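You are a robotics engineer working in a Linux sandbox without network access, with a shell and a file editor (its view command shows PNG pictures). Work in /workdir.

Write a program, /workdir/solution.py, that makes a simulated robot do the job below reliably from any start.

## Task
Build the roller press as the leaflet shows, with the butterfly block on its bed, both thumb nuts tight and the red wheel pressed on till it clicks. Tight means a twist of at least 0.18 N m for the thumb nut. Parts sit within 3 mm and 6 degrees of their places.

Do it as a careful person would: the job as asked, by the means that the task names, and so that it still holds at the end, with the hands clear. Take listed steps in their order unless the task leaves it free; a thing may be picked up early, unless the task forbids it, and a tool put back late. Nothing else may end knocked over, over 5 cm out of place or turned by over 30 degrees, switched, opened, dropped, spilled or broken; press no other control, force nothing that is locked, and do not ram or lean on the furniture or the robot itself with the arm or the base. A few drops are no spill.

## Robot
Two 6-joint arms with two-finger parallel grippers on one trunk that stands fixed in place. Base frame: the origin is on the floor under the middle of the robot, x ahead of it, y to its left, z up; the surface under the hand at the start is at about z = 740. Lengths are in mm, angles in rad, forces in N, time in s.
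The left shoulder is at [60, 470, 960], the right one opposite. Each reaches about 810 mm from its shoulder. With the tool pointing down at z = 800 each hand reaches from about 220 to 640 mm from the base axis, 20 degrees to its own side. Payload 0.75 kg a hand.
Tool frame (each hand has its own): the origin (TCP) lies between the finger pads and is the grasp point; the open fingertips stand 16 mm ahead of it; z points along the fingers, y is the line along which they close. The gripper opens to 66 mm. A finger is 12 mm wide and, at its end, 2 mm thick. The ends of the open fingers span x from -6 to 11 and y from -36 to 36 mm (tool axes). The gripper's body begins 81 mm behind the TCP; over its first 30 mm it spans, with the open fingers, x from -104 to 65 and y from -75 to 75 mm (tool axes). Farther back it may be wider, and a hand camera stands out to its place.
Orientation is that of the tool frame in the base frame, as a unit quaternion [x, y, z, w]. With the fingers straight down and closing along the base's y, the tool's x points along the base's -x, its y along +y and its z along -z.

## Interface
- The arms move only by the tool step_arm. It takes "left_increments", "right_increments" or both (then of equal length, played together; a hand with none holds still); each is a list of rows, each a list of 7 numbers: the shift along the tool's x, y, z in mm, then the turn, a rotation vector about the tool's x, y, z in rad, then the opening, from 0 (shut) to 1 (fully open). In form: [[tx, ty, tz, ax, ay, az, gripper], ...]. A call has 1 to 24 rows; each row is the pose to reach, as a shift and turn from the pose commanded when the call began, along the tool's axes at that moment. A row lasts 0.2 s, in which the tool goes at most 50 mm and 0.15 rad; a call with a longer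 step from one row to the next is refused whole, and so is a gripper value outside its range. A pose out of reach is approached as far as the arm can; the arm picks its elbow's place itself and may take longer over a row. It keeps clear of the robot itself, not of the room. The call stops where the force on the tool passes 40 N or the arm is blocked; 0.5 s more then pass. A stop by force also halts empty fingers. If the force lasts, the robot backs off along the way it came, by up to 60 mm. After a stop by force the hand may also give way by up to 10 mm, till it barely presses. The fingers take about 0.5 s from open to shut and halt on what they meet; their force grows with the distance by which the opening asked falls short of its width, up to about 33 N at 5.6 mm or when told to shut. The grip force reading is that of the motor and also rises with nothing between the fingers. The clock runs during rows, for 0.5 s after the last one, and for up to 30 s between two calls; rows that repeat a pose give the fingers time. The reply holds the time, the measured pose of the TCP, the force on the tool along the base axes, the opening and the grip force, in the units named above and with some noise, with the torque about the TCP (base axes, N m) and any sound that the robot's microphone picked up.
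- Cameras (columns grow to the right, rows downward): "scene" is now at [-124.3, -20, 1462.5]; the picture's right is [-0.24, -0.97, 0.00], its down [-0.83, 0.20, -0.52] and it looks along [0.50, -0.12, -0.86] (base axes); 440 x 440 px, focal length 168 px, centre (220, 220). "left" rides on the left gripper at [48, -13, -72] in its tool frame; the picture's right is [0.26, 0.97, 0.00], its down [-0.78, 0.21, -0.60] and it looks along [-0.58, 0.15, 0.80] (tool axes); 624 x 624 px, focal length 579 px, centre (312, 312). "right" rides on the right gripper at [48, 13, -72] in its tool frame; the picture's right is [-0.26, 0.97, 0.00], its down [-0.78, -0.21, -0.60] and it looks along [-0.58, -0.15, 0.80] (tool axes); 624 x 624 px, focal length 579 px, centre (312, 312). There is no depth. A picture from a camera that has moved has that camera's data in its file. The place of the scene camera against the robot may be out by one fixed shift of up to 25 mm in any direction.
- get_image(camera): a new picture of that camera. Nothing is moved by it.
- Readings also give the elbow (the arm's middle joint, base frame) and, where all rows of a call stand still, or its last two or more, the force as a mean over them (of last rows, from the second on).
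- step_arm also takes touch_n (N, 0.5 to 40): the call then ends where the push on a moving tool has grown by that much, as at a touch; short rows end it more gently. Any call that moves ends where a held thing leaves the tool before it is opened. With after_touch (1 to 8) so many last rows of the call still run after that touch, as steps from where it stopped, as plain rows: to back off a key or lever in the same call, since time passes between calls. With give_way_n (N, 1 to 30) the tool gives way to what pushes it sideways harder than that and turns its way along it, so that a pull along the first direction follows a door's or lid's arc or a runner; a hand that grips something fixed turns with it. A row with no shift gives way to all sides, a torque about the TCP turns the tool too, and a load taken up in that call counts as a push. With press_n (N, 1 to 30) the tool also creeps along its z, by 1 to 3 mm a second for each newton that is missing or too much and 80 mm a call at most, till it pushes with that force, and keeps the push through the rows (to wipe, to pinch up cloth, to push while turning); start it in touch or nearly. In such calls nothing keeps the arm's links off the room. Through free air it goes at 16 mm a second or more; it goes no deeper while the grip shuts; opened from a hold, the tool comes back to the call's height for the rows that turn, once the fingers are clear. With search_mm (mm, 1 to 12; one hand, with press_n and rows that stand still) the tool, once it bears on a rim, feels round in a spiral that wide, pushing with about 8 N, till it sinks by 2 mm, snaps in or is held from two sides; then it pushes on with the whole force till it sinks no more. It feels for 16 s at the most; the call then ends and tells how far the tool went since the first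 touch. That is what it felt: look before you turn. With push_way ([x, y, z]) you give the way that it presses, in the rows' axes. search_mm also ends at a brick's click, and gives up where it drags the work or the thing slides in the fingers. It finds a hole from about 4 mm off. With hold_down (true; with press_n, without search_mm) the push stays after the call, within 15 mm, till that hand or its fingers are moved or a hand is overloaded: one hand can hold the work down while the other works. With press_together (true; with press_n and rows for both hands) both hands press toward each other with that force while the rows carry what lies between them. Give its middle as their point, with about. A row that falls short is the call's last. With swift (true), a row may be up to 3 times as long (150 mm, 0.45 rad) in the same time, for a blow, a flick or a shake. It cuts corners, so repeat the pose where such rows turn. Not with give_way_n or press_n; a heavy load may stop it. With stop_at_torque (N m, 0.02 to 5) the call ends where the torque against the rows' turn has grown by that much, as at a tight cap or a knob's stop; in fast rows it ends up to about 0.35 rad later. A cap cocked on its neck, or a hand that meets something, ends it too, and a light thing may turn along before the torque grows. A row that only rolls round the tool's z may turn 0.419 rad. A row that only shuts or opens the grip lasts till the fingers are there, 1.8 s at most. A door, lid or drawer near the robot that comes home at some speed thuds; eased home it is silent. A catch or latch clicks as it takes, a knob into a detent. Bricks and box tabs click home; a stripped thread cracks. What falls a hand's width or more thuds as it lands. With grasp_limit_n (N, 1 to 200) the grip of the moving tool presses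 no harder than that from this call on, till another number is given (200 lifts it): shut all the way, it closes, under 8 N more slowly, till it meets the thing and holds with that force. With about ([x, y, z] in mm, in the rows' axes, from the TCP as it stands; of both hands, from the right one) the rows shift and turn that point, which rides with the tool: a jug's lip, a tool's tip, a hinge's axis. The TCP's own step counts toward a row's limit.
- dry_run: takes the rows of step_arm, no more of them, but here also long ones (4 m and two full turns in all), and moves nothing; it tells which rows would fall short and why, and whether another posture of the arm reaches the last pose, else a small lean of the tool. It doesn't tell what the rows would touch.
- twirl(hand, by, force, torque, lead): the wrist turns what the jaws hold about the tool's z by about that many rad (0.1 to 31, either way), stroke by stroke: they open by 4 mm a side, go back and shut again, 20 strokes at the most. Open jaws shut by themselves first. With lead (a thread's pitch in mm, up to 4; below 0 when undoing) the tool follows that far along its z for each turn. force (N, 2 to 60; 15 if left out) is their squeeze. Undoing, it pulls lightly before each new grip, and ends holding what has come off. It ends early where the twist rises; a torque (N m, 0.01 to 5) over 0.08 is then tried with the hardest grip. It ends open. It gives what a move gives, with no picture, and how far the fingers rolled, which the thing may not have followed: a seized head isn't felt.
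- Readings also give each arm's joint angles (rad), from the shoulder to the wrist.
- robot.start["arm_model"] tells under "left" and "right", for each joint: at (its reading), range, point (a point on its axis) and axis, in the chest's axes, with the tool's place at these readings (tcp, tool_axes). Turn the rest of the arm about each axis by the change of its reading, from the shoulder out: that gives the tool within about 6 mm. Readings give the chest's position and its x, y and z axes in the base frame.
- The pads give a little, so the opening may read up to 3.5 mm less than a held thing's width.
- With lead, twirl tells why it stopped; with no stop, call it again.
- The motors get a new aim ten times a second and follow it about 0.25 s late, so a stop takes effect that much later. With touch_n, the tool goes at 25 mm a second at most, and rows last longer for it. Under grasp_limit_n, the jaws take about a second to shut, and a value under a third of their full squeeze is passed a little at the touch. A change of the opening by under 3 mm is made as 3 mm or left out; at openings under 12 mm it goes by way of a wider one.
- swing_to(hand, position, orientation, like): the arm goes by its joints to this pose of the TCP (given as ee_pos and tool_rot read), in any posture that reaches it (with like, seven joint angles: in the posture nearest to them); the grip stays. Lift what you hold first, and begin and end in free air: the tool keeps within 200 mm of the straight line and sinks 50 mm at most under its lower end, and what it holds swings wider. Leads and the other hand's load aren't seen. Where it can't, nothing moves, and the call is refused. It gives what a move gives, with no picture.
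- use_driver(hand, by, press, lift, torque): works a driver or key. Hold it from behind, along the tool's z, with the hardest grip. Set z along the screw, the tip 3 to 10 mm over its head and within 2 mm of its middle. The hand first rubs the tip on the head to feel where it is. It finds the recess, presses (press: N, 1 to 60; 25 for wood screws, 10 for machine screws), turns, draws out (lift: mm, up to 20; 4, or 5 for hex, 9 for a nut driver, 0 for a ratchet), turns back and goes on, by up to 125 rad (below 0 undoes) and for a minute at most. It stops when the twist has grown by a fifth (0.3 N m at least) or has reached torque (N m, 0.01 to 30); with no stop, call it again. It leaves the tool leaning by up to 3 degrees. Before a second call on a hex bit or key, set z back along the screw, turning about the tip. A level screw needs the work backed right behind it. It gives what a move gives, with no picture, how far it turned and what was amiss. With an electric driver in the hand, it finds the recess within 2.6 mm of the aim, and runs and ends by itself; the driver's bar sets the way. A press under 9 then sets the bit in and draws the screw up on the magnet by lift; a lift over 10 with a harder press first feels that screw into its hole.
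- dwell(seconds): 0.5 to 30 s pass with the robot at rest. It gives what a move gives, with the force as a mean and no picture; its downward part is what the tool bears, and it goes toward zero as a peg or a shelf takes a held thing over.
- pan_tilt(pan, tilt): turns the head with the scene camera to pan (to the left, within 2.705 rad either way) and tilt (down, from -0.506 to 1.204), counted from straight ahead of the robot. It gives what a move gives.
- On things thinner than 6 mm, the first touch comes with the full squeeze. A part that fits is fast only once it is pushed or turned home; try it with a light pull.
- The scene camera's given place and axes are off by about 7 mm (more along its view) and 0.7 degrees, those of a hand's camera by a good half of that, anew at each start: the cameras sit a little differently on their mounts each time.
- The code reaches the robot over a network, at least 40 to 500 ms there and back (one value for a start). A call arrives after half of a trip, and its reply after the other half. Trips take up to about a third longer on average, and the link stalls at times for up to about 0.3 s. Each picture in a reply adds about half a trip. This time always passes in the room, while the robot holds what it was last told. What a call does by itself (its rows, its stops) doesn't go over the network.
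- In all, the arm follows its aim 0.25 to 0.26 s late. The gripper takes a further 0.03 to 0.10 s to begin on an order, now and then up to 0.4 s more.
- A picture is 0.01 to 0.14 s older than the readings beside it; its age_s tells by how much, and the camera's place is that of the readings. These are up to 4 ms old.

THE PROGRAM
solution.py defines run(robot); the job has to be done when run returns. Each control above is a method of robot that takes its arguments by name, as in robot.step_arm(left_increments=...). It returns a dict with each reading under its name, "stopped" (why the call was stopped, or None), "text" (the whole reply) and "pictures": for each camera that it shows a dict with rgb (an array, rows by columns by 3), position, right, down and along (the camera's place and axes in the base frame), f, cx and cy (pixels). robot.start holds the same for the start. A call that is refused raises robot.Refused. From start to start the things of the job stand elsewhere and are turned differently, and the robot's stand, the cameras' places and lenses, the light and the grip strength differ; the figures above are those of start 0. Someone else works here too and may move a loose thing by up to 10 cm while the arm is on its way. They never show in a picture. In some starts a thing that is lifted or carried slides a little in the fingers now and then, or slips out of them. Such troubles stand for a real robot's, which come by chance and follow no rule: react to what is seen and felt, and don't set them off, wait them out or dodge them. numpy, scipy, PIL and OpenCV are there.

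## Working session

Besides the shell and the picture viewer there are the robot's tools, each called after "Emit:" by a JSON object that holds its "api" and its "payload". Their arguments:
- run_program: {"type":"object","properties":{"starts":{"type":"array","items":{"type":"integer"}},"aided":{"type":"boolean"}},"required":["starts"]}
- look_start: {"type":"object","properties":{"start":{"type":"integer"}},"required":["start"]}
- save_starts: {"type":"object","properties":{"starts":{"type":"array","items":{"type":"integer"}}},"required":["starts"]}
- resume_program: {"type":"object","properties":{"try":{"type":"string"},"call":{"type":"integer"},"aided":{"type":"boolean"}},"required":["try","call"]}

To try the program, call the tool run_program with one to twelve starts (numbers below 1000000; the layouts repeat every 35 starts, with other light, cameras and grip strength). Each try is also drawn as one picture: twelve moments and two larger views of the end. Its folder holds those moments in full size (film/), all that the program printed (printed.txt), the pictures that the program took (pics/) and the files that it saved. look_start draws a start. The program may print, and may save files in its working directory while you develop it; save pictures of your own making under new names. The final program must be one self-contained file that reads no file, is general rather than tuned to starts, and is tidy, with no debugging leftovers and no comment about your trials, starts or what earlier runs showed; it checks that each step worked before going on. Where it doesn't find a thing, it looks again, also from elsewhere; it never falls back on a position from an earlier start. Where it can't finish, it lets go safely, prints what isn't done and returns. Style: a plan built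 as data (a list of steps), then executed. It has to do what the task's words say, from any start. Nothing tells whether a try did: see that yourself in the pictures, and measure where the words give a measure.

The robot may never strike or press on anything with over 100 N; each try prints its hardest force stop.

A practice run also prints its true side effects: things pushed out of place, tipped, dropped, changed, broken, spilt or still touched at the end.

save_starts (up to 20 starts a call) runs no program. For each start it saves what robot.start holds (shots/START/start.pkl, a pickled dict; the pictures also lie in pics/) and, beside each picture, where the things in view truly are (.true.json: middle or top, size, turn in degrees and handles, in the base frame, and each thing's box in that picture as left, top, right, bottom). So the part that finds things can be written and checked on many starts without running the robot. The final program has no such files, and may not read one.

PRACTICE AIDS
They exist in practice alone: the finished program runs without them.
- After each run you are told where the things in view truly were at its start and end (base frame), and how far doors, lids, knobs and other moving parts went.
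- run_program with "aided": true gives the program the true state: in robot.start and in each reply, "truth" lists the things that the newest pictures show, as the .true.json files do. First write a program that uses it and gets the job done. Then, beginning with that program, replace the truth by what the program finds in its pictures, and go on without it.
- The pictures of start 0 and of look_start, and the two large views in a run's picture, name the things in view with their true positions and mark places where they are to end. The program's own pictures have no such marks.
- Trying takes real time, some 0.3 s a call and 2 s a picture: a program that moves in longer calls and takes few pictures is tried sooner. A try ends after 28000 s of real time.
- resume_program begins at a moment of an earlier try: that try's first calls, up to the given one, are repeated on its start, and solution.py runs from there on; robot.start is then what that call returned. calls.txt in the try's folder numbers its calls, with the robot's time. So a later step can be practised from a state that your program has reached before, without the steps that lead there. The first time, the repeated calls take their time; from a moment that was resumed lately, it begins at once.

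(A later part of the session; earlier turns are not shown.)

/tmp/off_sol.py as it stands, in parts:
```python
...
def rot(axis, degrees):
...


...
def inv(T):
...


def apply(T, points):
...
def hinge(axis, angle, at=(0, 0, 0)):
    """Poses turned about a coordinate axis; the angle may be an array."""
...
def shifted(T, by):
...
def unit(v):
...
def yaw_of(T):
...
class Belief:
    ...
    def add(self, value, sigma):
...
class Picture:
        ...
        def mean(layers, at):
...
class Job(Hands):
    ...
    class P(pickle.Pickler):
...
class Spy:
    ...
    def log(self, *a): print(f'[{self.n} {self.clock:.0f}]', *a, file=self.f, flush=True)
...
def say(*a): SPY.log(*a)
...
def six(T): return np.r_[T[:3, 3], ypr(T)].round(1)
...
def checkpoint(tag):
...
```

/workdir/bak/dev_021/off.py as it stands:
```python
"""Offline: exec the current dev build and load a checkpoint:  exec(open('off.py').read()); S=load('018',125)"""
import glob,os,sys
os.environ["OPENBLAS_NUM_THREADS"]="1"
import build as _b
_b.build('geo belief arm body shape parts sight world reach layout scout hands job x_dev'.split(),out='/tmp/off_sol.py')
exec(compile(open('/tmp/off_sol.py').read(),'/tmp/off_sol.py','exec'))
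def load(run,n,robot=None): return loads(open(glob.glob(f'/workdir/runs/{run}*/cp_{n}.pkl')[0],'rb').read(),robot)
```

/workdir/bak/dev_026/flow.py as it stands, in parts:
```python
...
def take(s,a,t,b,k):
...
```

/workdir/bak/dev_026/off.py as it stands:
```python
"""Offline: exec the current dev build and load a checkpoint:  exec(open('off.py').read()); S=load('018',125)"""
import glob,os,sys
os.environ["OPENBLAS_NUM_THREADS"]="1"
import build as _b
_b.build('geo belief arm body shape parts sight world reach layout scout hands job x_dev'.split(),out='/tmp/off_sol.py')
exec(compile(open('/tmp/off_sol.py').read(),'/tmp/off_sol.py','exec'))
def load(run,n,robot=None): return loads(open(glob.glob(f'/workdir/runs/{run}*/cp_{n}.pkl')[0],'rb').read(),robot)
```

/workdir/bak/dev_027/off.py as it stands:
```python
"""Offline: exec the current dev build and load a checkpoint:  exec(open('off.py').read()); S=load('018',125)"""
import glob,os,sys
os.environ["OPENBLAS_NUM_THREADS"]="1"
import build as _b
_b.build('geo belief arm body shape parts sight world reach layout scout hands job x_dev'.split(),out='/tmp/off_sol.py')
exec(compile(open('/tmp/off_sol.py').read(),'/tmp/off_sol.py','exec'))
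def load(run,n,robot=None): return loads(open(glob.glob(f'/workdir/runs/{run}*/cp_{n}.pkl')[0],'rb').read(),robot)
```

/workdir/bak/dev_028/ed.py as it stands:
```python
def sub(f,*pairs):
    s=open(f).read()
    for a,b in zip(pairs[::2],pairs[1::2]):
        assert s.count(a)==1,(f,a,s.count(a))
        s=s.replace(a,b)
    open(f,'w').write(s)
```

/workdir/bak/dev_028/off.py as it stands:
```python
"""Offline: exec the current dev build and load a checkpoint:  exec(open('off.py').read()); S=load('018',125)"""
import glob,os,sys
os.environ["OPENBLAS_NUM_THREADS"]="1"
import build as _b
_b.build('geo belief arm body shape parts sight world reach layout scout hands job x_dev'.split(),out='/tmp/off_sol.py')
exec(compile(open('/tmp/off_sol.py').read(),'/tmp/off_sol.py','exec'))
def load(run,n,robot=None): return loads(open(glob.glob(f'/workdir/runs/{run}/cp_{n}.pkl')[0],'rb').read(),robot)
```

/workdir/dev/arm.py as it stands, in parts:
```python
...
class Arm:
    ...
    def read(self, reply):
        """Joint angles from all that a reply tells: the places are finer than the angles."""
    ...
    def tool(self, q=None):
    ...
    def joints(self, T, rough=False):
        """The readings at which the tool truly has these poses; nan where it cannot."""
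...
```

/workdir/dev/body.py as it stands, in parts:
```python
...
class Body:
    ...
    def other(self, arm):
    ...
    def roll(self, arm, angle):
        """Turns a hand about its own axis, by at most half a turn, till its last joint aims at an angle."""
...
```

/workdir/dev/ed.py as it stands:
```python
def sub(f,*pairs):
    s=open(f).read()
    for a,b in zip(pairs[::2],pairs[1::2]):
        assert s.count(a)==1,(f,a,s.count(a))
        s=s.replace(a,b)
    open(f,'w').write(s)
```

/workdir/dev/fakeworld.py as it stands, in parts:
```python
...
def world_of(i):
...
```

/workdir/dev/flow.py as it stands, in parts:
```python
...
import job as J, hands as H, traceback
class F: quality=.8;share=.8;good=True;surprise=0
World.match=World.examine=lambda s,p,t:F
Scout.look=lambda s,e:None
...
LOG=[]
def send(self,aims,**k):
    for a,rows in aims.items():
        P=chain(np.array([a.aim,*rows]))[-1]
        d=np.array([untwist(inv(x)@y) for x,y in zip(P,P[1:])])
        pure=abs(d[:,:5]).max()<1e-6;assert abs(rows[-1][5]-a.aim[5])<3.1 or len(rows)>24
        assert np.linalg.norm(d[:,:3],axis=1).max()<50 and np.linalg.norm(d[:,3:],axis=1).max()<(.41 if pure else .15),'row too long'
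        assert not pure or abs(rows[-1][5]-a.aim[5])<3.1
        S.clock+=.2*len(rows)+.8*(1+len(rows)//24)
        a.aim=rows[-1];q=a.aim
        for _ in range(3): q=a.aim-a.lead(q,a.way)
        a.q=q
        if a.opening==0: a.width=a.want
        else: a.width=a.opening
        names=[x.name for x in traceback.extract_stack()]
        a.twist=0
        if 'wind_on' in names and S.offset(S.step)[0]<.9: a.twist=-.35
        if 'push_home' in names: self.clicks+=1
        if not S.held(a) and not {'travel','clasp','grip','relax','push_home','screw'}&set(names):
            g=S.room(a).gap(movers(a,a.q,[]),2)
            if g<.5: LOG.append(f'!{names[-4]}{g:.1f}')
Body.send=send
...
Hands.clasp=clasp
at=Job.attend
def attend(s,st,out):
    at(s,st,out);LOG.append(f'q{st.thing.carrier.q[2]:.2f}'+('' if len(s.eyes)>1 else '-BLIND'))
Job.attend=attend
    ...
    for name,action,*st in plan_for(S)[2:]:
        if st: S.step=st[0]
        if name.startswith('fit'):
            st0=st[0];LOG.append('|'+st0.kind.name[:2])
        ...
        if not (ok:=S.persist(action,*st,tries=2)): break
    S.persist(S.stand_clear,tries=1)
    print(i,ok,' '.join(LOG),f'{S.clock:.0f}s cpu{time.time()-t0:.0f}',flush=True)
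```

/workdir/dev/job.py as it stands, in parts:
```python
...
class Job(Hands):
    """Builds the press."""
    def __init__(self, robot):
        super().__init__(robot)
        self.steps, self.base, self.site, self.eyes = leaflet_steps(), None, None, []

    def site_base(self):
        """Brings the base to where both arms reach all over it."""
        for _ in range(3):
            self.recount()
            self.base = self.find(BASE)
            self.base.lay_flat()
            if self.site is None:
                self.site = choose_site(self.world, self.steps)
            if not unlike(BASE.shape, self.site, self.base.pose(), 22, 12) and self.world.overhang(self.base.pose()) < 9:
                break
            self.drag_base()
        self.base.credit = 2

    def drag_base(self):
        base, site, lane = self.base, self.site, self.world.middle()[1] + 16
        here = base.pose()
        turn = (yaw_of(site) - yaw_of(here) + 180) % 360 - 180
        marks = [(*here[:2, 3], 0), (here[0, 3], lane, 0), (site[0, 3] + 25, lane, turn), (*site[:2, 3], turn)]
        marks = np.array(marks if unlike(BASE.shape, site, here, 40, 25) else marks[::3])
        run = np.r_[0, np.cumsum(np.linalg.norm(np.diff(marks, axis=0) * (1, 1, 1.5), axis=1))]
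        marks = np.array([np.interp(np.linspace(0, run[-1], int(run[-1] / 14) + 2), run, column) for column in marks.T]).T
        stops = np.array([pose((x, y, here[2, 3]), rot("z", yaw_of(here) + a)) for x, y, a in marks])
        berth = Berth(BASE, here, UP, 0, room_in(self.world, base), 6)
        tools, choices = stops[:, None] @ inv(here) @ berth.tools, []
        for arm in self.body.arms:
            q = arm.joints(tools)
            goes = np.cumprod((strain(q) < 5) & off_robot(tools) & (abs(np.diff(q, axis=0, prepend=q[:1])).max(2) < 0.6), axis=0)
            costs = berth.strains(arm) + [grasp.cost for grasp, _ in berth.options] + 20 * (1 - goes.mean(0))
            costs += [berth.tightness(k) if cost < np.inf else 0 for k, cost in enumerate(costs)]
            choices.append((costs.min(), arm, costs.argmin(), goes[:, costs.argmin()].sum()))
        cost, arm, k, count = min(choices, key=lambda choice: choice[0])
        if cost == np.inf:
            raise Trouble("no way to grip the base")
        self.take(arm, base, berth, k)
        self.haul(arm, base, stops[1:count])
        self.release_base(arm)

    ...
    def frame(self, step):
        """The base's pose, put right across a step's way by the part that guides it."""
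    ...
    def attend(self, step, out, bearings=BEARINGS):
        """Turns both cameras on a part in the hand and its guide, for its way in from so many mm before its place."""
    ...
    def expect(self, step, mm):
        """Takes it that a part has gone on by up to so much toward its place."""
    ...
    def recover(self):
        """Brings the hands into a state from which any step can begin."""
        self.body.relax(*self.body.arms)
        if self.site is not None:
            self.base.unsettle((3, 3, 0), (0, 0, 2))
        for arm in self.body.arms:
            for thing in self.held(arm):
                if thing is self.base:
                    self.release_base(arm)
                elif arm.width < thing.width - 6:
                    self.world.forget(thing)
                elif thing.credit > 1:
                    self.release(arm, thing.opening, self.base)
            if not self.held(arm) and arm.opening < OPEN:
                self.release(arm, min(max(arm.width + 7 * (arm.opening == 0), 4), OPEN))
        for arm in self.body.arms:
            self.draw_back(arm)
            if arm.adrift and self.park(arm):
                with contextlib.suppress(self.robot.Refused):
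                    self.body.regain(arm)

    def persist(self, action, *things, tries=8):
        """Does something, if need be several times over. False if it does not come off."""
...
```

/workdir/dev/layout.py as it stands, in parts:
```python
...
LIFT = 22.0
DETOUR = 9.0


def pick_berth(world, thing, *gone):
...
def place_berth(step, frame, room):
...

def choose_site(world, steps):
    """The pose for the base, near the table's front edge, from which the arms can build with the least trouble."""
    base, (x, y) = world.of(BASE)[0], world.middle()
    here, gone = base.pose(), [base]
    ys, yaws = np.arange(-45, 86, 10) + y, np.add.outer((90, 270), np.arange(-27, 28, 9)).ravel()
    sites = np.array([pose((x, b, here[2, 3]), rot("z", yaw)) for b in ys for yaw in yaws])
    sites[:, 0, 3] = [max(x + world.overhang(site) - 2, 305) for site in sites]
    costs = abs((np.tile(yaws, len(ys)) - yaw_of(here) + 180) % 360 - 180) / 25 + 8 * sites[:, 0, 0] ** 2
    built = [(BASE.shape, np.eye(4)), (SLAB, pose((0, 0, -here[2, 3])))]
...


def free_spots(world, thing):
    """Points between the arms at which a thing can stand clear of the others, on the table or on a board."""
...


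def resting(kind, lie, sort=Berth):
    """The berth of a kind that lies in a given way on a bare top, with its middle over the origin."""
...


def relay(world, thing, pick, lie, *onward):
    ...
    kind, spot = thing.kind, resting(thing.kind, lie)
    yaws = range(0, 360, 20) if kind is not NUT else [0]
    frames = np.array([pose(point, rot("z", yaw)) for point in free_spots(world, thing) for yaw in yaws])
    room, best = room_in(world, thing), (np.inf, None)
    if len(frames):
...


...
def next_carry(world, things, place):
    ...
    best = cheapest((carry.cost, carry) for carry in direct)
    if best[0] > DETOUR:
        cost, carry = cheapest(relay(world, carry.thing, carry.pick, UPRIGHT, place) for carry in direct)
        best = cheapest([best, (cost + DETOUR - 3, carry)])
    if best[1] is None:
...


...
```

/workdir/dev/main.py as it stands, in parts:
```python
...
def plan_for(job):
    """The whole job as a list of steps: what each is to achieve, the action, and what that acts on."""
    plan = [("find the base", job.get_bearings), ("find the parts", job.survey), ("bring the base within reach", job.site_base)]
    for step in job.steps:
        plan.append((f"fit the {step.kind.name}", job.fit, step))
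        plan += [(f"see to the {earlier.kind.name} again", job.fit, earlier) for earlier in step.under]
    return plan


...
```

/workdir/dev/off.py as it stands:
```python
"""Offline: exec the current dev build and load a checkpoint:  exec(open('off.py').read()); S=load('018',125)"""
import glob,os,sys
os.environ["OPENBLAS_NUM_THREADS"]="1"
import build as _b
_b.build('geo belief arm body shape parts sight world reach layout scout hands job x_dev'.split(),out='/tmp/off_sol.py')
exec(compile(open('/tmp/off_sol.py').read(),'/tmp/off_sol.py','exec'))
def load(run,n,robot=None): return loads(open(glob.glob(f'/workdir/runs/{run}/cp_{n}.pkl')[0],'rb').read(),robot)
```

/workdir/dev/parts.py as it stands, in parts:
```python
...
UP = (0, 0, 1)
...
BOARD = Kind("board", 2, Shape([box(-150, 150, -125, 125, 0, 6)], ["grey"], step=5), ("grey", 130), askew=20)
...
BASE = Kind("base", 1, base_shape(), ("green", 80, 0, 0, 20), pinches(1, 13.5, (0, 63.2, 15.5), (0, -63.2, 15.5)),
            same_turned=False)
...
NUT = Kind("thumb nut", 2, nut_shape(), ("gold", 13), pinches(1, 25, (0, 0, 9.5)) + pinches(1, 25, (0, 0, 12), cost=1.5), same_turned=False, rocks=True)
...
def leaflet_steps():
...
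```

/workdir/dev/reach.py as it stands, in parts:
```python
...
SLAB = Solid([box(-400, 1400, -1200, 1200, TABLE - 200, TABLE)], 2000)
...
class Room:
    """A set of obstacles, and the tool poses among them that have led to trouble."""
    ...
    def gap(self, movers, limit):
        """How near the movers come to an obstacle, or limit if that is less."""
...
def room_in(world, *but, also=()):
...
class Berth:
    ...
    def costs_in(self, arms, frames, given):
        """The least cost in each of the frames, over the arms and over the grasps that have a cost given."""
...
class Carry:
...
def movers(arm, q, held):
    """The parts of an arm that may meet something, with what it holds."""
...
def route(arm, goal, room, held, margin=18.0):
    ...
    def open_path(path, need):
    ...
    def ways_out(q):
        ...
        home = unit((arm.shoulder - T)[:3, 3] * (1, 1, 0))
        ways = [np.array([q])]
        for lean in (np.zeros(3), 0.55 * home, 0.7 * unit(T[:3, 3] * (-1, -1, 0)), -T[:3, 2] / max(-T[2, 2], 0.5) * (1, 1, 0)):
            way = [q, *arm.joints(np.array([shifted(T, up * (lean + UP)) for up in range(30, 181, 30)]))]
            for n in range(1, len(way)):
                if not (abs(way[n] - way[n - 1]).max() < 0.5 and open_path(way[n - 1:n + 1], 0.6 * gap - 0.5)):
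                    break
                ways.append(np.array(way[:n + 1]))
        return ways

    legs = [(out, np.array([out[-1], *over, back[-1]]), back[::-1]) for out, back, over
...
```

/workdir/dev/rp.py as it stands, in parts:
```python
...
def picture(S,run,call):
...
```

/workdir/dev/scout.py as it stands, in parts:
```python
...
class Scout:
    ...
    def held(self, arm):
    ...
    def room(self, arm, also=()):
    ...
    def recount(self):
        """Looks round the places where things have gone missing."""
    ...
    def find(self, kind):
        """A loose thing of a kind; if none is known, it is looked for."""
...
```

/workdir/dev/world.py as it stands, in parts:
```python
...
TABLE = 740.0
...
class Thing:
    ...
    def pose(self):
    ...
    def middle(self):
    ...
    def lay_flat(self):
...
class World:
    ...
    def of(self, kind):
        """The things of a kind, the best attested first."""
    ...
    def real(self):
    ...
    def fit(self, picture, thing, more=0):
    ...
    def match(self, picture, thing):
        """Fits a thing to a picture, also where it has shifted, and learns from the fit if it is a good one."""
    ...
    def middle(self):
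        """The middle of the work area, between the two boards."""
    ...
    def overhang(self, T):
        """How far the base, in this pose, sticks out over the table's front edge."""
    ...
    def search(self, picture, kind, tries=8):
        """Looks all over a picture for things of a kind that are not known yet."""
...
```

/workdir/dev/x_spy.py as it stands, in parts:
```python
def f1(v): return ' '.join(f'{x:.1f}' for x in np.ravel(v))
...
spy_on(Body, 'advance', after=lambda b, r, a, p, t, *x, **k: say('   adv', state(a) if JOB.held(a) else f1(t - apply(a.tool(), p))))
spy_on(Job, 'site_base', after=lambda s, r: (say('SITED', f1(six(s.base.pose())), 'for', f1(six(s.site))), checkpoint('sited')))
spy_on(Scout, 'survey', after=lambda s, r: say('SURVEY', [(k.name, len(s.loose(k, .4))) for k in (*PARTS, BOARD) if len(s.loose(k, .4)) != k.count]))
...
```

```bash
cd /workdir/dev && cat /tmp/f1.txt; cat > /tmp/t.py <<'EOF'
from fakeworld import *
from main import *
np.set_printoptions(precision=0,suppress=True,linewidth=220)
B,W=world_of(8); steps=leaflet_steps()
for x,yaw in ((368,90),(418,90),(418,100),(418,80),(432,0)):
  ys=np.arange(-100,101,20)
  sites=np.array([pose((x,b,742),rot('z',yaw)) for b in ys])
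  built=[(BASE.shape,np.eye(4)),(SLAB,pose((0,0,-742)))]
  print(x,yaw,ys)
  for st in steps:
    place=place_berth(st,np.eye(4),Room(built)); built.append((st.kind.shape,st.place))
    c=place.costs_in(W.arms,sites,(0,0))
    if c.max()>6: print('  ',st.kind.name[:8].ljust(8),c)
EOF
python3 - < /tmp/t.py
```

```text
Trying again: the wheel does not sit right
Trying again: the wheel does not sit right
30 False r10 |ch l20 q0.83 |ch l0 r20 q1.59 |be l10 r30 q1.15 |be l20 r20 q2.01 |dr l40 r20 r0 q1.43 |be l20 q0.61 |be l30 r0 q1.62 |be r20 q1.41 |bu r0 q1.58 |to l20 q0.82 |pr r10 q1.35 |pr r50 r10 q1.93 |br r0 q1.64 |th r0 q1.39 |th r0 q1.88 r0 q1.43 |wh l10 q1.15 r20 q1.00 l20 q1.20 1514s cpu45
368 90 [-100  -80  -60  -40  -20    0   20   40   60   80  100]
   bearing  [ 2.  3. inf inf  4.  2.  2.  2.  1.  1.  1.]
418 90 [-100  -80  -60  -40  -20    0   20   40   60   80  100]
   bearing  [inf inf inf inf inf inf  5.  3.  2.  2.  2.]
   thumb nu [ 0.  0.  0.  0.  0.  0.  1.  2. inf inf  1.]
418 100 [-100  -80  -60  -40  -20    0   20   40   60   80  100]
   bearing  [inf inf inf inf inf  5.  3.  2.  2.  1.  1.]
   thumb nu [ 0.  0.  0.  0.  0.  0.  1. inf inf inf  2.]
418 80 [-100  -80  -60  -40  -20    0   20   40   60   80  100]
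   bearing  [inf inf inf inf inf inf inf inf  3.  2.  2.]
   thumb nu [ 0.  0.  0.  0.  0.  0.  0.  1. inf inf  1.]
432 0 [-100  -80  -60  -40  -20    0   20   40   60   80  100]
   thumb nu [inf inf inf inf inf inf inf inf inf  2.  1.]
   wheel    [inf inf inf inf inf inf inf inf inf inf inf]
```

```bash
cd /workdir/dev && cat > /tmp/t.py <<'EOF'
from fakeworld import *
from main import *
np.set_printoptions(precision=0,suppress=True,linewidth=220)
B,W=world_of(8); steps=leaflet_steps()
built=[(BASE.shape,np.eye(4)),(SLAB,pose((0,0,-742)))]; P=[]
for st in steps:
    P.append(place_berth(st,np.eye(4),Room(built))); built.append((st.kind.shape,st.place))
ys=np.arange(-30,81,10)
print(ys)
for over in (2,10):
 for yaw in range(66,115,6):
  sites=np.array([pose((500,b,742),rot('z',yaw)) for b in ys]); sites[:,0,3]=500+W.overhang(sites[0])-over
  C=np.array([p.costs_in(W.arms,sites,(0,0)) for p in P])
  print(over,yaw,round(sites[0,0,3]),' '.join((f'{c.sum():5.0f}' if c.max()<99 else ','.join(map(str,np.flatnonzero(c>99))).rjust(5)+'').rjust(7) if c.max()<99 else ('!'+','.join(map(str,np.flatnonzero(c>99)))).rjust(7) for c in C.T))
EOF
python3 - < /tmp/t.py; cat /tmp/f1.txt | tail -1; grep -h SITED ../runs/028_*/log.txt
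```

```text
[-30 -20 -10   0  10  20  30  40  50  60  70  80]
2 66 443   !2,13      !2      !2      !2      !2      !2      !2    !2,6   !2,14   !2,14   !2,14   !2,14
2 72 438      !2      !2      !2      !2      !2      !2      !2      !2   !2,14   !2,14   !2,14   !2,14
2 78 431      !2      !2      !2      !2      !2      !2      !2      !2   !2,14   !2,14     !14     !14
2 84 424      !2      !2      !2      !2      !2      !2      !2      !2     !14     !14     !14     !14
2 90 417      !2      !2      !2      !2      !2      15      14      14     !14     !14     !14     !14
2 96 424      !2      !2      !2      !2      !2      15      15     !14     !14     !14     !14     !14
2 102 431      !2      !2      !2      !2      17     !14     !14     !14     !14     !14     !14     !14
2 108 438      !2      !2      !2      23     !14     !14     !14     !14     !14     !14     !14     !14
2 114 443      !2      !2     !14     !14     !14     !14     !14     !14     !14     !14     !14     !14
10 66 435      !2      !2      !2      !2      !2      !2      !2      !2      !2   !2,14   !2,14   !2,14
10 72 430      !2      !2      !2      !2      !2      !2      !2      !2      !2   !2,14   !2,14     !14
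10 78 423      !2      !2      !2      !2      !2      !2      !2      !2      !2     !14     !14     !14
10 84 416      !2      !2      !2      !2      !2      !2      !2      14      14     !14     !14     !14
10 90 409      !2      !2      !2      !2      15      14      12      12      13     !14     !14     !14
10 96 416      !2      !2      !2      !2      15      13      13     !14     !14     !14     !14     !14
10 102 423      !2      !2      !2      16      15      15     !14     !14     !14     !14     !14     !14
10 108 430      !2      !2      18      16     !14     !14     !14     !14     !14     !14     !14     !14
10 114 435      !2      !2      18     !14     !14     !14     !14     !14     !14     !14     !14     !14
2 False l10 |ch l0 q1.23 |ch l10 q0.84 |be l20 q0.87 |be l30 q0.86 |dr l0 q0.93 |be l0 q1.15 |be l20 q1.10 |be r20 q1.54 |bu r40 r0 q1.00 |to l0 q0.92 |pr r0 q0.84 |pr r20 q1.62 |br r0 q1.15 |th r0 q0.75 |th r0 q1.48 l0 q1.38 |wh l20 q1.89 r10 q1.80 l20 q1.80 1270s cpu31
[106 244] SITED 349.2 -67.3 742.1 0.0 0.0 62.8 for 363.3 -70.3 742.0 0.0 0.0 63.0
[116 245] SITED 314.7 -32.7 741.9 -0.0 0.0 90.6 for 312.6 -29.6 741.9 0.0 0.0 90.0
[108 229] SITED 317.7 -9.0 742.0 0.0 -0.0 -85.8 for 313.2 0.3 741.9 0.0 0.0 -90.0
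[143 350] SITED 310.8 -41.6 742.0 0.0 -0.0 99.8 for 311.7 -24.0 741.9 0.0 0.0 90.0
[147 325] SITED 306.9 -48.6 741.9 0.0 0.0 93.3 for 305.0 -42.5 741.3 0.0 0.0 90.0
[123 293] SITED 328.8 -123.3 742.3 0.0 -0.0 -8.0 for 319.3 -116.0 741.6 0.0 0.0 -9.0
[109 262] SITED 327.1 -25.1 742.1 0.0 0.0 80.1 for 314.4 -34.4 741.7 0.0 0.0 81.0
[109 239] SITED 412.9 -80.9 742.0 0.0 -0.0 162.1 for 408.1 -82.1 741.9 0.0 0.0 162.0
```

```bash
cd /workdir/dev && cat > /tmp/e.py <<'EOF'
from ed import sub
s=open('layout.py').read()
a=s.index('def choose_site('); b=s.index('def free_spots(')
s=s[:a]+'''def site_costs(world, base, steps, pressing, sites):
    """How much trouble the arms would have with the steps to come, for each pose of the base. The pressing ones must be in reach."""
    built, gone, costs = [(BASE.shape, np.eye(4)), (SLAB, pose((0, 0, -base.pose()[2, 3])))], [base], 0
    for step in steps:
        if step.thing is None:
            place = place_berth(step, np.eye(4), Room(built))
            loose = [thing for thing in world.of(step.kind) if thing.carrier is None and thing not in gone]
            things = sorted(loose, key=lambda thing: thing.middle()[0])[:1]
            detour = place.costs_in(world.arms, sites, (0, 0)) + DETOUR
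            direct = [place.costs_in(world.arms, sites, pick_berth(world, thing, *gone).costs(world.arms)) for thing in things]
            costs += np.min([detour, *direct], axis=0, initial=90 if step in pressing else 35)
            gone += things
        built.append((step.kind.shape, step.place))
    return costs


def choose_site(world, base, steps, pressing, price):
    """The pose near the table's front edge at which the base is built on best; None if that saves less than a price."""
    here, (x, y) = base.pose(), world.middle()
    ys, yaws = np.arange(-45, 96, 10) + y, np.add.outer((90, 270), np.arange(-27, 28, 9)).ravel()
    sites = np.array([pose((x, b, here[2, 3]), rot("z", yaw)) for b in ys for yaw in yaws])
    sites[:, 0, 3] = [max(x + world.overhang(site) - 2, 305) for site in sites]
    nudged = [shifted(here, (4, side, 0)) for side in (-5, 5)]
    costs, stay = np.split(site_costs(world, base, steps, pressing, np.vstack([sites, nudged])), [-2])
    costs = uniform_filter(costs.reshape(len(ys), 2, -1), (3, 1, 3), mode="nearest").ravel()
    costs += 8 * sites[:, 0, 0] ** 2 + np.degrees(np.arccos((sites[:, :3, 0] @ here[:3, 0]).clip(-1, 1))) / 25
    stay = stay.mean() + 100 * (world.overhang(here) > 10 or abs(here[0, 0]) > 0.55)
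    others = [thing for thing in world.real() if thing is not base and thing.carrier is None]
    boards = Room([(thing.shape, thing.pose()) for thing in others])
    parts = Room([(thing.shape, thing.pose()) for thing in others if thing.kind is not BOARD])
    for k in np.argsort(costs)[:np.sum(costs + price < stay + 8 * here[0, 0] ** 2)]:
        if boards.gap([(BASE.shape, sites[k])], 8) >= 8 and parts.gap([(BASE.shape, sites[k])], 25) >= 25:
            return sites[k]
    return None


'''+s[b:]
open('layout.py','w').write(s)
s=open('job.py').read()
a=s.index('    def site_base('); b=s.index('        here = base.pose()\n')
s=s[:a]+'''    def site_base(self, pressing):
        """Drags the base, if need be, to where the arms reach all that some steps call for, and best the later ones too."""
        while True:
            self.recount()
            self.base = self.find(BASE)
            self.base.lay_flat()
            self.base.credit = 2
            site = choose_site(self.world, self.base, self.steps, pressing, 6 + 14 * self.drags)
            if site is None:
                return
            self.drag_base(site)

    def drag_base(self, site):
        base, lane = self.base, self.world.middle()[1] + 16
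'''+s[b:]
open('job.py','w').write(s)
sub('job.py','self.steps, self.base, self.site, self.eyes = leaflet_steps(), None, None, []','self.steps, self.base, self.drags, self.eyes = leaflet_steps(), None, 0, []',
'''        self.take(arm, base, berth, k)
''','''        self.take(arm, base, berth, k)
        self.drags += 1
''',
'if self.site is not None:','if self.base is not None:')
sub('main.py','''("find the parts", job.survey), ("bring the base within reach", job.site_base)]
    for step in job.steps:
        plan.append((f"fit the {step.kind.name}", job.fit, step))
        plan += [(f"see to the {earlier.kind.name} again", job.fit, earlier) for earlier in step.under]
''','''("find the parts", job.survey)]
    for stage in (job.steps[:4], job.steps[4:]):
        plan.append(("bring the base within reach", job.site_base, stage))
        for step in stage:
            plan.append((f"fit the {step.kind.name}", job.fit, step))
            plan += [(f"see to the {earlier.kind.name} again", job.fit, earlier) for earlier in step.under]
''')
sub('x_spy.py',"after=lambda s, r: (say('SITED', f1(six(s.base.pose())), 'for', f1(six(s.site))), checkpoint('sited')))","after=lambda s, r, p: (say('SITED', f1(six(s.base.pose()))), checkpoint('sited')))\nspy_on(Job, 'drag_base', before=lambda s, T: say('DRAG', f1(six(s.base.pose())), 'to', f1(six(T))))")
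sub('flow.py',"        if st: S.step=st[0]\n","        if st and action==S.fit: S.step=st[0]\n",
"if 'push_home' in names: self.clicks+=1","if 'push_home' in names: self.clicks+=1;S.expect(S.step,5)",
"at=Job.attend\ndef attend(s,st,out):\n    at(s,st,out)","db=Job.drag_base\ndef drag(s,T):\n    db(s,T);LOG.append(f'({T[0,3]:.0f},{T[1,3]:.0f},{yaw_of(T):.0f})')\nJob.drag_base=drag\nat=Job.attend\ndef attend(s,st,out,*k):\n    at(s,st,out,*k)")
EOF
python3 - < /tmp/e.py; (python3 flow.py 30 2 > /tmp/f1.txt 2>&1 &) ; python3 flow.py 0 8; sleep 15; cat /tmp/f1.txt
```

```text
Trying again: no clear path for the left arm
Trying again: no clear path for the left arm
0 False r10 (370,-85,90) |ch l10 125s cpu22
Trying again: no way to grip the drive roller
30 True r10 (327,-133,81) |ch l20 q0.83 |ch l0 r20 q1.59 |be l10 r30 q1.15 |be l20 r20 q2.01 |dr l40 r20 r0 q1.43 |be l20 q0.61 |be l30 r0 q1.62 |be r20 q1.41 |bu r0 q1.58 |to l20 q0.82 |pr r10 q1.35 |pr r50 r20 q1.99 |br r0 q1.64 |th r0 q1.39 |th r0 q1.88 r0 q1.43 |wh l10 q1.15 r20 q1.00 1477s cpu65Traceback (most recent call last):
  File "/workdir/dev/flow.py", line 63, in <module>
    if not (ok:=S.persist(action,*st,tries=2)): break
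                ~~~~~~~~~^^^^^^^^^^^^^^^^^^^^
  File "/workdir/dev/job.py", line 409, in persist
    action(*things)
    ~~~~~~^^^^^^^^^
  File "/workdir/dev/job.py", line 132, in fit
    self.fetch(step)
    ~~~~~~~~~~^^^^^^
  File "/workdir/dev/job.py", line 170, in fetch
    self.recount()
    ~~~~~~~~~~~~^^
  File "/workdir/dev/scout.py", line 139, in recount
    self.sweep([kind], lambda: sum(thing.credit > 0.3 for thing in self.world.of(kind)) == kind.count, near, 10)
    ~~~~~~~~~~^^^^^^^^^^^^^^^^^^^^^^^^^^^^^^^^^^^^^^^^^^^^^^^^^^^^^^^^^^^^^^^^^^^^^^^^^^^^^^^^^^^^^^^^^^^^^^^^^^
  File "/workdir/dev/scout.py", line 124, in sweep
    self.study(arm, kinds)
    ~~~~~~~~~~^^^^^^^^^^^^
  File "/workdir/dev/scout.py", line 79, in study
    self.world.review(picture)
    ~~~~~~~~~~~~~~~~~^^^^^^^^^
  File "/workdir/dev/world.py", line 235, in review
    thing.credit = min(thing.credit + fit.share * fit.verdict, 1)
                                                  ^^^^^^^^^^^
AttributeError: type object 'F' has no attribute 'verdict'
```

```bash
cd /workdir/dev && cat /tmp/f1.txt | tail -1; sed -i 's/class F: quality=.8/class F: verdict=.4;quality=.8/' flow.py && cat > /tmp/t.py <<'EOF'
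import sys
sys.argv=['x','0']
src=open('flow.py').read().replace("S.persist(S.stand_clear,tries=1)","").replace('tries=2','tries=1')
exec(src)
np.set_printoptions(precision=2,suppress=True,linewidth=200)
a=S.body.left; th=S.held(a)[0]
print(a.q,a.tool()[:3,3],th.pose()[:3,3],S.body.right.tool()[:3,3])
st=S.step; pl=place_berth(st,S.frame(st),room_in(S.world,th))
goal=a.joints(shifted(pl.T,pl.way*pl.travel)@inv(th.place.value)); print(goal,a.tool(goal)[:3,3],a.tool(goal)[:3,2])
R=S.room(a); print('gaps',R.gap(movers(a,a.q,[th]),30),R.gap(movers(a,goal,[th]),30))
for q in (a.q,goal):
  T=a.tool(q); home = unit((a.shoulder - T)[:3, 3] * (1, 1, 0))
  for lean in (np.zeros(3), 0.55 * home, 0.7 * unit(T[:3, 3] * (-1, -1, 0))):
    way=a.joints(np.array([shifted(T, up * (lean + UP)) for up in range(30, 181, 30)]))
    print([None if np.isnan(w).any() else round(R.gap(movers(a,w,[th]),30)) for w in way])
EOF
python3 - < /tmp/t.py
```

```text
30 True r10 (327,-133,81) |ch l20 q0.83 |ch l0 r20 q1.59 |be l10 r30 q1.15 |be l20 r20 q2.01 |dr l40 r20 r0 q1.43 |be l20 q0.61 |be l30 r0 q1.62 |be r20 q1.41 |bu r0 q1.58 |to l20 q0.82 |pr r10 q1.35 |pr r50 r20 q1.99 |br r0 q1.64 |th r0 q1.39 |th r0 q1.88 r0 q1.43 |wh l10 q1.15 r20 q1.00 1477s cpu65
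Trying again: no clear path for the left arm
0 False r10 (370,-85,90) |ch l10 96s cpu20
[-0.3   0.89  0.83 -0.17  1.38  1.3 ] [601.99 267.59 863.37] [601.99 269.97 768.  ] [ 289.97 -423.01 1020.  ]
[-0.99  0.89  0.8  -0.1   1.31  0.6 ] [370.   -40.39 871.36] [ 0.   -0.17 -0.98]
gaps 10.727906925687002 9.971640701577527
[14, 14, 14, None, None, None]
[8, 2, 0, 0, 17, 30]
[20, 29, 25, 30, 30, 30]
[10, 10, 10, None, None, None]
[0, 0, 10, 26, 30, 30]
[8, 5, 15, 30, 30, 30]
```

```bash
cd /workdir/dev && cat > /tmp/e.py <<'EOF'
from ed import sub
sub('reach.py','''        ways = [np.array([q])]
        for lean in (np.zeros(3), 0.55 * home, 0.7 * unit(T[:3, 3] * (-1, -1, 0)), -T[:3, 2] / max(-T[2, 2], 0.5) * (1, 1, 0)):
            way = [q, *arm.joints(np.array([shifted(T, up * (lean + UP)) for up in range(30, 181, 30)]))]
            for n in range(1, len(way)):
                if not (abs(way[n] - way[n - 1]).max() < 0.5 and open_path(way[n - 1:n + 1], 0.6 * gap - 0.5)):
                    break
                ways.append(np.array(way[:n + 1]))
        return ways
''','''        leans = np.array([0 * home, 0.6 * home, 0.7 * unit(T[:3, 3] * (-1, -1, 0)), -T[:3, 2] / max(-T[2, 2], 0.5) * (1, 1, 0)])
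        ways = [np.array([q])]
        for first in range(len(leans)):
            way = ways[0]
            for _ in range(6):
                higher = arm.joints(np.array([shifted(arm.tool(way[-1]), 30 * (lean + UP)) for lean in np.roll(leans, -first, 0)]))
                free = (up for up in higher if abs(up - way[-1]).max() < 0.5 and open_path([way[-1], up], 0.6 * gap - 0.5))
                way = np.vstack([way, *itertools.islice(free, 1)])
                ways.append(way)
        return {way.round(3).tobytes(): way for way in ways}.values()
''')
EOF
python3 - < /tmp/e.py; cat > /tmp/t.py <<'EOF'
import sys
sys.argv=['x','0','8']
src=open('flow.py').read().replace("S.persist(S.stand_clear,tries=1)","").replace('tries=2','tries=1').replace('World.match=','World.forget=lambda *a:None\nWorld.match=')
exec(src)
np.set_printoptions(precision=2,suppress=True,linewidth=200)
st=S.step; th=S.loose(st.kind)[0]; print(st.kind.name, th.pose(), S.base.pose())
pk=pick_berth(S.world,th); print(np.array(pk.costs(S.body.arms)).min(1), pk.crowding)
print(np.array(place_berth(st,S.frame(st),room_in(S.world,th)).costs(S.body.arms)).min(1))
print(len(free_spots(S.world,th)))
EOF
python3 - < /tmp/t.py; cat /tmp/f1.txt | tail -1
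```

```text
0 True r10 (370,-85,90) |ch l10 q0.80 |ch l30 q0.57 |be l0 r20 q0.65 |be l0 r30 q1.85 |dr l0 q0.74 |be l20 q0.89 |be l50 r10 q1.02 |be r20 q1.72 |bu r0 q1.12 |to l20 q0.78 |pr r10 q0.87 |pr r10 q1.66 |br r0 q1.29 |th r0 q1.02 |th r0 q1.54 r0 q1.06 |wh l18 q1.35 r20 q1.22 1332s cpu59
Trying again: no way to grip the drive roller
8 False r10 (445,5,117) |ch l10 q0.76 |ch l30 l30 q1.00 |be l20 q0.66 |be l40 r20 q1.16 r0 (428,-85,99) |dr 390s cpu42
drive roller [[  0.07   1.     0.   547.73]
 [ -1.     0.07   0.   291.11]
 [  0.     0.     1.   761.  ]
 [  0.     0.     0.     1.  ]] [[ -0.16  -0.99  -0.   428.08]
 [  0.99  -0.16   0.   -84.54]
 [ -0.    -0.     1.   742.  ]
 [  0.     0.     0.     1.  ]]
[ 0. inf] [ inf  inf  nan  inf  inf  inf  inf  inf  inf  inf  inf  inf  inf  inf  inf  inf  inf  inf  inf  inf  inf  inf  inf  inf  inf  inf  nan  inf  inf  inf  inf  inf  inf  inf  inf  inf  inf  inf  inf
  inf  inf  inf  inf  inf  nan  nan  inf  inf  inf  inf  nan  inf  inf  inf  inf  inf  inf  inf  inf  inf  inf  inf  inf  inf  inf  inf  inf  inf  nan  nan  inf  inf 0.    nan  nan  nan  nan  inf
  inf  inf  inf  inf  inf  inf  inf  inf  inf  inf  inf  inf  inf  inf  nan  nan  nan  nan 0.    nan  nan  nan  nan  inf  inf  inf  inf  inf  inf  inf  inf  inf  inf  inf  inf  inf  inf  inf  nan
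  nan  nan  nan 0.    nan  nan  nan  nan  inf  inf  inf  inf  inf  inf  inf  inf  inf  inf  inf  inf  inf  inf  inf  nan  nan  nan  nan 0.    nan  nan  nan  nan  nan  inf  inf  inf  inf  inf  inf
  inf  inf  inf  inf  inf  inf  inf  nan  nan  nan  nan  nan 0.    nan  nan  nan  nan  nan  inf  inf  inf  inf  inf  inf  inf  inf  inf  inf  inf  inf  inf  nan  nan  nan  nan  nan 0.    nan  nan
  nan  nan  nan  inf  inf  inf  inf  inf  inf  inf  inf  inf  inf  inf  inf  inf  nan  nan  nan  nan  nan 0.   2.23  inf  inf  inf  inf  inf  inf  inf  inf  inf  inf  inf  inf  inf  inf  inf  inf
  inf  inf  nan  nan  nan  nan 0.   2.21  inf  inf  inf  inf  inf  inf  inf  inf  inf  inf  inf  inf  inf  inf  inf  inf  inf  inf  nan  nan  nan  nan  nan 2.18  inf  inf  inf  inf  inf  inf  inf
  inf  inf  inf  inf  inf  inf  inf  inf  inf  inf  inf  nan  nan  nan  nan  nan  nan  inf  inf  inf  inf  inf  inf  inf  inf  inf  inf  inf  inf  inf  inf  inf  inf  inf  inf  nan  nan  nan  nan
  nan  nan  nan  nan  nan  inf  inf  inf  inf  inf  inf  inf  inf  inf  inf  inf  inf  inf  inf  inf  nan  nan  nan  nan  nan 2.25  nan  nan  inf  inf  inf  inf  inf  inf  inf  inf  inf  inf  inf
  inf  inf  inf  inf  inf  nan  nan  nan  nan 0.   2.26  nan  nan  inf  inf  inf  inf  inf  inf  inf  inf  inf  inf  inf  inf  inf  inf  inf  inf  nan  nan  nan  nan 0.   2.26  nan  nan  inf  inf
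  inf  inf  inf  inf  inf  inf  inf  inf  inf  inf  inf  inf  inf  inf  nan  nan  nan  nan 0.    nan  nan  nan  nan  nan  inf  inf  inf  inf  inf  inf  inf  inf  inf  inf  inf  inf  inf  nan  nan
  nan  nan  nan 0.    nan  nan  nan  nan  nan  inf  inf  inf  inf  inf  inf  inf  inf  inf  inf  inf  inf  inf  nan  nan  nan  nan  nan 0.    nan  nan  nan  nan  nan  inf  inf  inf  inf  inf  inf
  inf  inf  inf  inf  inf  inf  inf  nan  nan  nan  nan  nan 0.    nan  nan  nan  nan  inf  inf  inf  inf  inf  inf  inf  inf  inf  inf  inf  inf  inf  inf  inf  nan  nan  nan  nan 0.    nan  nan
  nan  nan  inf  inf  inf  inf  inf  inf  inf  inf  inf  inf  inf  inf  inf  inf  inf  nan  nan  nan  nan 0.01  nan  nan  nan  nan  inf  inf  inf  inf  inf  inf  inf  inf  inf  inf  inf  inf  inf
  inf  inf  nan  nan  nan  nan  inf  inf  inf  inf  inf  inf  inf  inf  inf  inf  inf  inf  inf  inf  inf  inf  inf  inf  inf  inf  nan  nan  inf  inf  inf  inf  inf  inf  inf  inf  inf  inf  inf
  inf  inf  inf  inf  inf  inf  inf  inf  inf  inf  inf  nan  nan  inf  inf  inf  inf  inf  inf  inf  inf  inf  inf  inf  inf  inf  inf  inf  inf  inf  inf  inf  inf  inf  inf  inf  inf  inf  inf]
[inf  0.]
0
2 True l10 (320,-25,90) |ch l0 q1.23 |ch l10 q0.84 |be l20 q0.87 |be l30 q0.86 |dr l0 q0.93 |be l0 q1.15 |be l20 q1.10 |be r20 q1.54 |bu r40 r0 q1.00 |to l0 q0.92 |pr r0 q0.84 |pr r10 q1.55 |br r0 q1.15 |th r0 q0.75 |th r0 q1.48 l0 q1.38 |wh l20 q1.89 r10 q1.80 1243s cpu48
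```

```bash
cd /workdir/dev && cat > /tmp/e.py <<'EOF'
from ed import sub
s=open('layout.py').read()
a=s.index('def free_spots('); b=s.index('def resting(')
s=s[:a]+'''def free_spots(world, thing, T):
    """Frames between the arms, on the table or on a board, in which a thing of the pose T lies clear of the others."""
    edge, yaws = world.middle()[0] - 200, np.radians(range(0, 1 if thing.kind is NUT else 360, 20))
    frames = np.vstack([hinge(2, yaws, (x, y, TABLE)) for x in np.arange(max(edge + 25, 240), 560, 20) for y in range(-260, 261, 20)])
    corners = apply(T, thing.shape.corners)[:, :2]
    sides = [np.linspace(low, high, int((high - low) / 20) + 2) for low, high in zip(corners.min(0), corners.max(0))]
    feet = np.array([(x, y, 0, 1) for x, y in itertools.product(*sides)]) @ frames.transpose(0, 2, 1)
    clear = (feet[..., 0] > edge + 3).all(1)
    others = [apply(other.pose(), other.shape.corners) for other in world.real() if other is not thing and other.kind is not BOARD]
    for corners in others + world.stands:
        outline = ConvexHull(corners[:, :2]).equations
        clear[clear] = (feet[clear][..., [0, 1, 3]] @ outline.T).max(2).min(1) > 18
    for board in world.of(BOARD):
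        outside = (abs(feet @ inv(board.pose())[:2].T) - board.shape.high[:2]).max(2)
        clear &= (outside.max(1) < -5) | (outside.min(1) > 6)
        frames[outside.max(1) < 0, 2, 3] += board.shape.high[2]
    return frames[clear]


'''+s[b:]
open('layout.py','w').write(s)
sub('layout.py','''    yaws = range(0, 360, 20) if kind is not NUT else [0]
    frames = np.array([pose(point, rot("z", yaw)) for point in free_spots(world, thing) for yaw in yaws])
    room, best =''','''    frames, room, best = free_spots(world, thing, spot.T),''',
'''DETOUR = 9.0
''','''

def detour_cost(kind):
    """What it counts that a thing is put down on its way; big things find room less readily."""
    return 7 + kind.shape.radius / 7
''',
'(0, 0)) + DETOUR','(0, 0)) + detour_cost(step.kind)','best[0] > DETOUR','best[0] > detour_cost(kind)','cost + DETOUR - 3','cost + detour_cost(kind) - 3')
EOF
python3 - < /tmp/e.py; sed -i 's/^World.match=World.examine/World.forget=lambda *a:None\nWorld.match=World.examine/' flow.py; (python3 flow.py 30 20 1 > /tmp/f1.txt 2>&1 &) ; python3 flow.py 8 0 7; sleep 15; cat /tmp/f1.txt
```

```text
8 True r10 (445,5,-63) r20 (445,5,-63) |ch l20 q0.63 |ch l10 q0.76 |be l20 r20 q1.16 |be l20 q0.66 r0 (428,-45,-81) |dr l10 q1.09 |be l30 r20 r20 q0.83 |be l50 l20 q0.91 |be r20 q1.46 |bu r20 q1.52 |to l20 q0.84 |pr r10 q1.29 |pr r10 q0.66 |br r10 q0.98 |th r0 q1.06 |th ? r0 q1.10 |wh l25 r40 q1.69 l20 q1.66 1315s cpu82
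0 True r10 (370,-85,90) |ch l10 q0.80 |ch l30 q0.57 |be l0 r20 q0.65 |be l0 r30 q1.85 |dr l0 q0.74 |be l20 q0.89 |be l50 r20 q1.43 |be r20 q1.72 |bu r0 q1.12 |to l20 q0.78 |pr r0 q1.06 |pr r10 q1.66 |br r0 q1.29 |th r0 q1.02 |th r0 q1.54 r0 q1.06 |wh l18 q1.35 r20 q1.22 1359s cpu63
7 True r10 (329,-30,-81) |ch l20 q1.01 |ch l0 q1.15 |be l30 q0.52 |be l20 q0.92 |dr l0 q1.02 |be l10 q0.97 |be l20 q1.36 |be r20 q1.63 |bu r0 q1.44 |to l10 q1.07 |pr r10 q1.55 |pr r10 r50 r0 q0.88 |br r0 q1.20 |th r0 q1.42 |th r0 q0.84 r0 q1.46 |wh l20 r33 q2.00 l10 q1.95 !retreat0.0 1279s cpu63
30 True r10 (327,-133,81) |ch l20 q0.83 |ch l0 r0 q1.86 |be l0 r30 q1.18 |be l0 r30 q2.06 r0 (336,-103,72) |dr l0 q0.87 |be l20 q0.90 |be l40 r0 q1.51 |be r20 q1.33 |bu r0 q1.47 |to l30 q0.84 |pr r10 q1.18 |pr r50 r20 q1.83 |br r0 q1.49 |th r0 q1.17 |th r0 q1.79 r0 q1.21 |wh l0 q0.99 r30 q0.84 1438s cpu80
20 True r0 (305,-95,-90) |ch l30 q0.86 |ch l10 q1.02 |be l0 r20 q1.95 |be l10 r20 q1.12 |dr l30 r0 q1.09 |be l20 q0.56 |be l20 q1.04 |be r0 q1.40 |bu r0 q1.75 |to l20 q1.01 |pr r10 q1.86 |pr r20 q1.14 |br r0 q1.58 |th r0 q1.79 |th r0 q1.30 r0 q1.82 |wh r36 q2.27 l20 q2.21 1316s cpu68
1 True r10 (305,-45,90) |ch l0 q1.17 |ch l20 q0.97 |be l20 q0.79 |be l20 q0.52 |dr l0 q0.82 |be l0 q0.98 |be l10 q0.88 |be r0 q1.59 |bu r20 q0.74 |to l10 q1.04 |pr r10 q0.92 |pr r10 q1.67 |br r0 q1.31 |th r0 q0.99 |th r0 q1.61 l0 q1.32 |wh l15 q1.57 r30 q1.45 1168s cpu55
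```

```bash
cd /workdir/dev && sed -i 's/6 + 14 \* self.drags/6 + 25 * self.drags/' job.py && sed -i "s/            if g<.5: LOG.append(f'!{names\[-4\]}{g:.1f}')/            if g<.5: LOG.append(f'!{names[-4]}{g:.1f}'+str([(i,k,round(Room([o[:2]]).gap([m],2),1),o[0].radius.round()) for i,o in enumerate(S.room(a).obstacles) for k,m in enumerate(movers(a,a.q,[])) if Room([o[:2]]).gap([m],2)<.5]))/" flow.py && (python3 flow.py 7 > /tmp/f1.txt 2>&1 &) ; grep -n "RETRIEVE\|CHECKPOINT" ../runs/028_start7/log.txt | tail -22 | cut -c1-120; python3 tr.py 028_start7 'zzz' | awk '$1>740' | uniq -f1 | head -20
```

```text
101:[228 449] CHECKPOINT bearing cpu 77
142:[282 530] CHECKPOINT bearing cpu 82
170:[322 600] CHECKPOINT drive roller cpu 86
199:[361 663] CHECKPOINT bed rest cpu 93
224:[395 712] CHECKPOINT bed rest cpu 97
250:[430 777] CHECKPOINT bed cpu 104
275:[467 844] CHECKPOINT butterfly block cpu 110
320:[523 926] CHECKPOINT top roller cpu 116
326:[529 937] CHECKPOINT bed cpu 116
351:[563 993] CHECKPOINT pressure block cpu 122
357:[569 1003] CHECKPOINT top roller cpu 123
405:[652 1156] CHECKPOINT pressure block cpu 137
411:[658 1166] CHECKPOINT top roller cpu 138
442:[698 1225] CHECKPOINT bridge cpu 140
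476:[740 1300] CHECKPOINT before screw cpu 149
501:[778 1353] RETRIEVE 326.7 -26.3 741.6 0.1 0.1 79.9
507:[795 1386] RETRIEVE 326.7 -26.3 741.6 0.1 0.1 79.9
509:[796 1386] RETRIEVE 326.7 -26.3 741.6 0.1 0.1 79.9
513:[799 1393] RETRIEVE 326.7 -26.3 741.6 0.1 0.1 79.9
514:[802 1398] RETRIEVE 326.7 -26.3 741.6 0.1 0.1 79.9
515:[808 1408] RETRIEVE 326.7 -26.4 741.6 0.1 0.1 79.9
518:[825 1444] RETRIEVE 326.7 -26.4 741.6 0.1 0.1 79.9
749 base [322.0, -30.0] 79.0 []
778 base [306.0, -39.0] 90.0 []
```

```bash
cd /workdir/dev && cat > /tmp/t.py <<'EOF'
exec(open('rp.py').read())
for call in (778,795,796,799,802,808,825):
    S=load('028_start7',740); pic=picture(S,'028_start7',call)
    t0=time.time(); f0=S.world.fit(pic,S.base); f=S.world.match(pic,S.base)
    print(call,pic.eye.name,f'{f0.edges:.2f} s{f0.share:.2f} -> {f.edges:.2f} s{f.share:.2f} u{f.surprise:.0f}',six(S.base.pose()),f'{time.time()-t0:.1f}s')
EOF
python3 - < /tmp/t.py; sleep 20; cat /tmp/f1.txt
```

```text
778 left 0.12 s0.46 -> 0.83 s0.45 u0 [310.5 -36.7 741.6   0.    0.   90.6] 2.8s
795 left 0.12 s0.49 -> 0.80 s0.45 u1 [310.9 -36.1 741.6  -0.   -0.   90.7] 2.8s
796 right 0.18 s0.28 -> 0.18 s0.28 u8 [326.8 -26.5 741.6   0.    0.1  79.9] 2.2s
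799 left 0.10 s0.41 -> 0.74 s0.44 u0 [310.3 -34.7 741.6  -0.    0.   90.9] 2.7s
802 left 0.10 s0.37 -> 0.76 s0.28 u4 [311.  -35.3 741.6   0.1   0.1  90.8] 2.7s
808 left 0.09 s0.31 -> 0.68 s0.27 u3 [311.1 -34.6 741.7   0.1   0.1  90.8] 2.8s
825 right 0.16 s0.31 -> 0.75 s0.31 u5 [311.4 -34.9 741.6  -0.   -0.   90.6] 2.7s
```

```bash
cd /workdir/dev && sleep 15; cat /tmp/f1.txt; cat > /tmp/t.py <<'EOF'
exec(open('rp.py').read())
import re
print([l for l in open('/workdir/runs/028_start2/log.txt') if re.search('CHECKPOINT|TROUBLE|FORGET',l)][-14:])
print([l for l in open('/workdir/runs/028_start26/log.txt') if re.search('CHECKPOINT|TROUBLE|FORGET|bed',l)][-24:])
EOF
python3 - < /tmp/t.py
```

```text
7 True r10 (329,-30,-81) |ch l20 q1.01 |ch l0 q1.15 |be l30 q0.52 |be l20 q0.92 |dr l0 q1.02 |be l10 q0.97 |be l20 q1.36 |be r20 q1.63 |bu r0 q1.44 |to l10 q1.07 |pr r10 q1.55 |pr r10 r50 r0 q0.88 |br r0 q1.20 |th r0 q1.42 |th r0 q0.84 r0 q1.46 |wh l20 r33 q2.00 l10 q1.95 !retreat0.0[(25, 2, np.float64(0.0), np.float64(117.0))] 1279s cpu63
['[682 1309] CHECKPOINT top roller cpu 137\n', '[743 1403] CHECKPOINT pressure block cpu 144\n', '[777 1457] CHECKPOINT top roller cpu 148\n', '[811 1516] CHECKPOINT bridge cpu 150\n', '[837 1570] CHECKPOINT before screw cpu 155\n', '[977 1817] CHECKPOINT thumb nut cpu 158\n', '[977 1817] FORGET thumb nut 340.0 -193.5 752.1\n', '[977 1817] TROUBLE no way to grip the thumb nut\n', '[981 1826] FORGET thumb nut 340.1 -195.3 755.0\n', '[981 1826] TROUBLE no way to grip the thumb nut\n', '[985 1832] FORGET thumb nut 340.3 -194.4 757.8\n', '[985 1832] TROUBLE no way to grip the thumb nut\n', '[989 1838] FORGET thumb nut 340.4 -195.3 755.8\n', '[989 1838] TROUBLE no way to grip the thumb nut\n']
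['[432 750]   see l base e63 p98 s4 u2 | bed r e55 p96 s64 u12 off -0.0 -0.2 10.7 0.1 -0.3 -0.3\n', '[434 752]   see r base e80 p93 s57 u0 | bed r e81 p87 s58 u0 off 0.1 0.4 4.0 -0.0 -0.6 -0.3\n', '[435 752]   see l base none | bed r e50 p95 s49 u6 off 0.2 0.3 3.9 -0.3 -0.5 -0.2\n', '[435 752]   ENTERED bed rest 0.0 0.0 0.0\n', '[437 755]   see r base e78 p92 s56 u1 | bed r e75 p85 s56 u1 off -0.1 0.4 -0.2 0.7 0.0 -0.4\n', '[438 755]   see l base e76 p100 s5 u2 | bed r e53 p93 s47 u6 off -0.2 -0.1 -0.4 0.4 -0.0 -0.4\n', '[443 763]   see r base e80 p92 s60 u0 | bed r e77 p91 s83 u0 off 0.2 0.1 0.1 0.2 -0.1 0.0\n', '[444 763]   see l base e76 p100 s19 u8 | bed r e74 p100 s74 u3 off -0.1 0.0 -0.0 0.1 0.3 0.1\n', '[444 763] DONE bed rest off -0.1 0.0 -0.0 0.1 0.3 0.1\n', '[444 763] CHECKPOINT bed rest cpu 116\n', '[444 763] STEP 7 bed\n', '[444 763] FORGET bed 426.9 -251.3 752.4\n', '[444 763] TROUBLE no way to grip the bed\n', '[445 765] STEP 7 bed\n', '[448 770] FORGET bed 427.1 -250.6 750.2\n', '[448 770] TROUBLE no way to grip the bed\n', '[449 773] STEP 7 bed\n', '[452 776] take right bed lean 25 w 56 423.6 -258.0 754.5 -1.0 13.9 88.1\n', '[456 791]   exam bed e7 p86 s20 u0 423.6 -258.0 754.5 -1.0 13.9 88.1\n', '[456 791] FORGET bed 423.6 -256.6 760.3\n', '[456 791] TROUBLE the bed is not where it was\n', '[457 792] STEP 7 bed\n', '[461 801] FORGET bed 427.6 -250.4 750.3\n', '[461 801] TROUBLE no way to grip the bed\n']
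```

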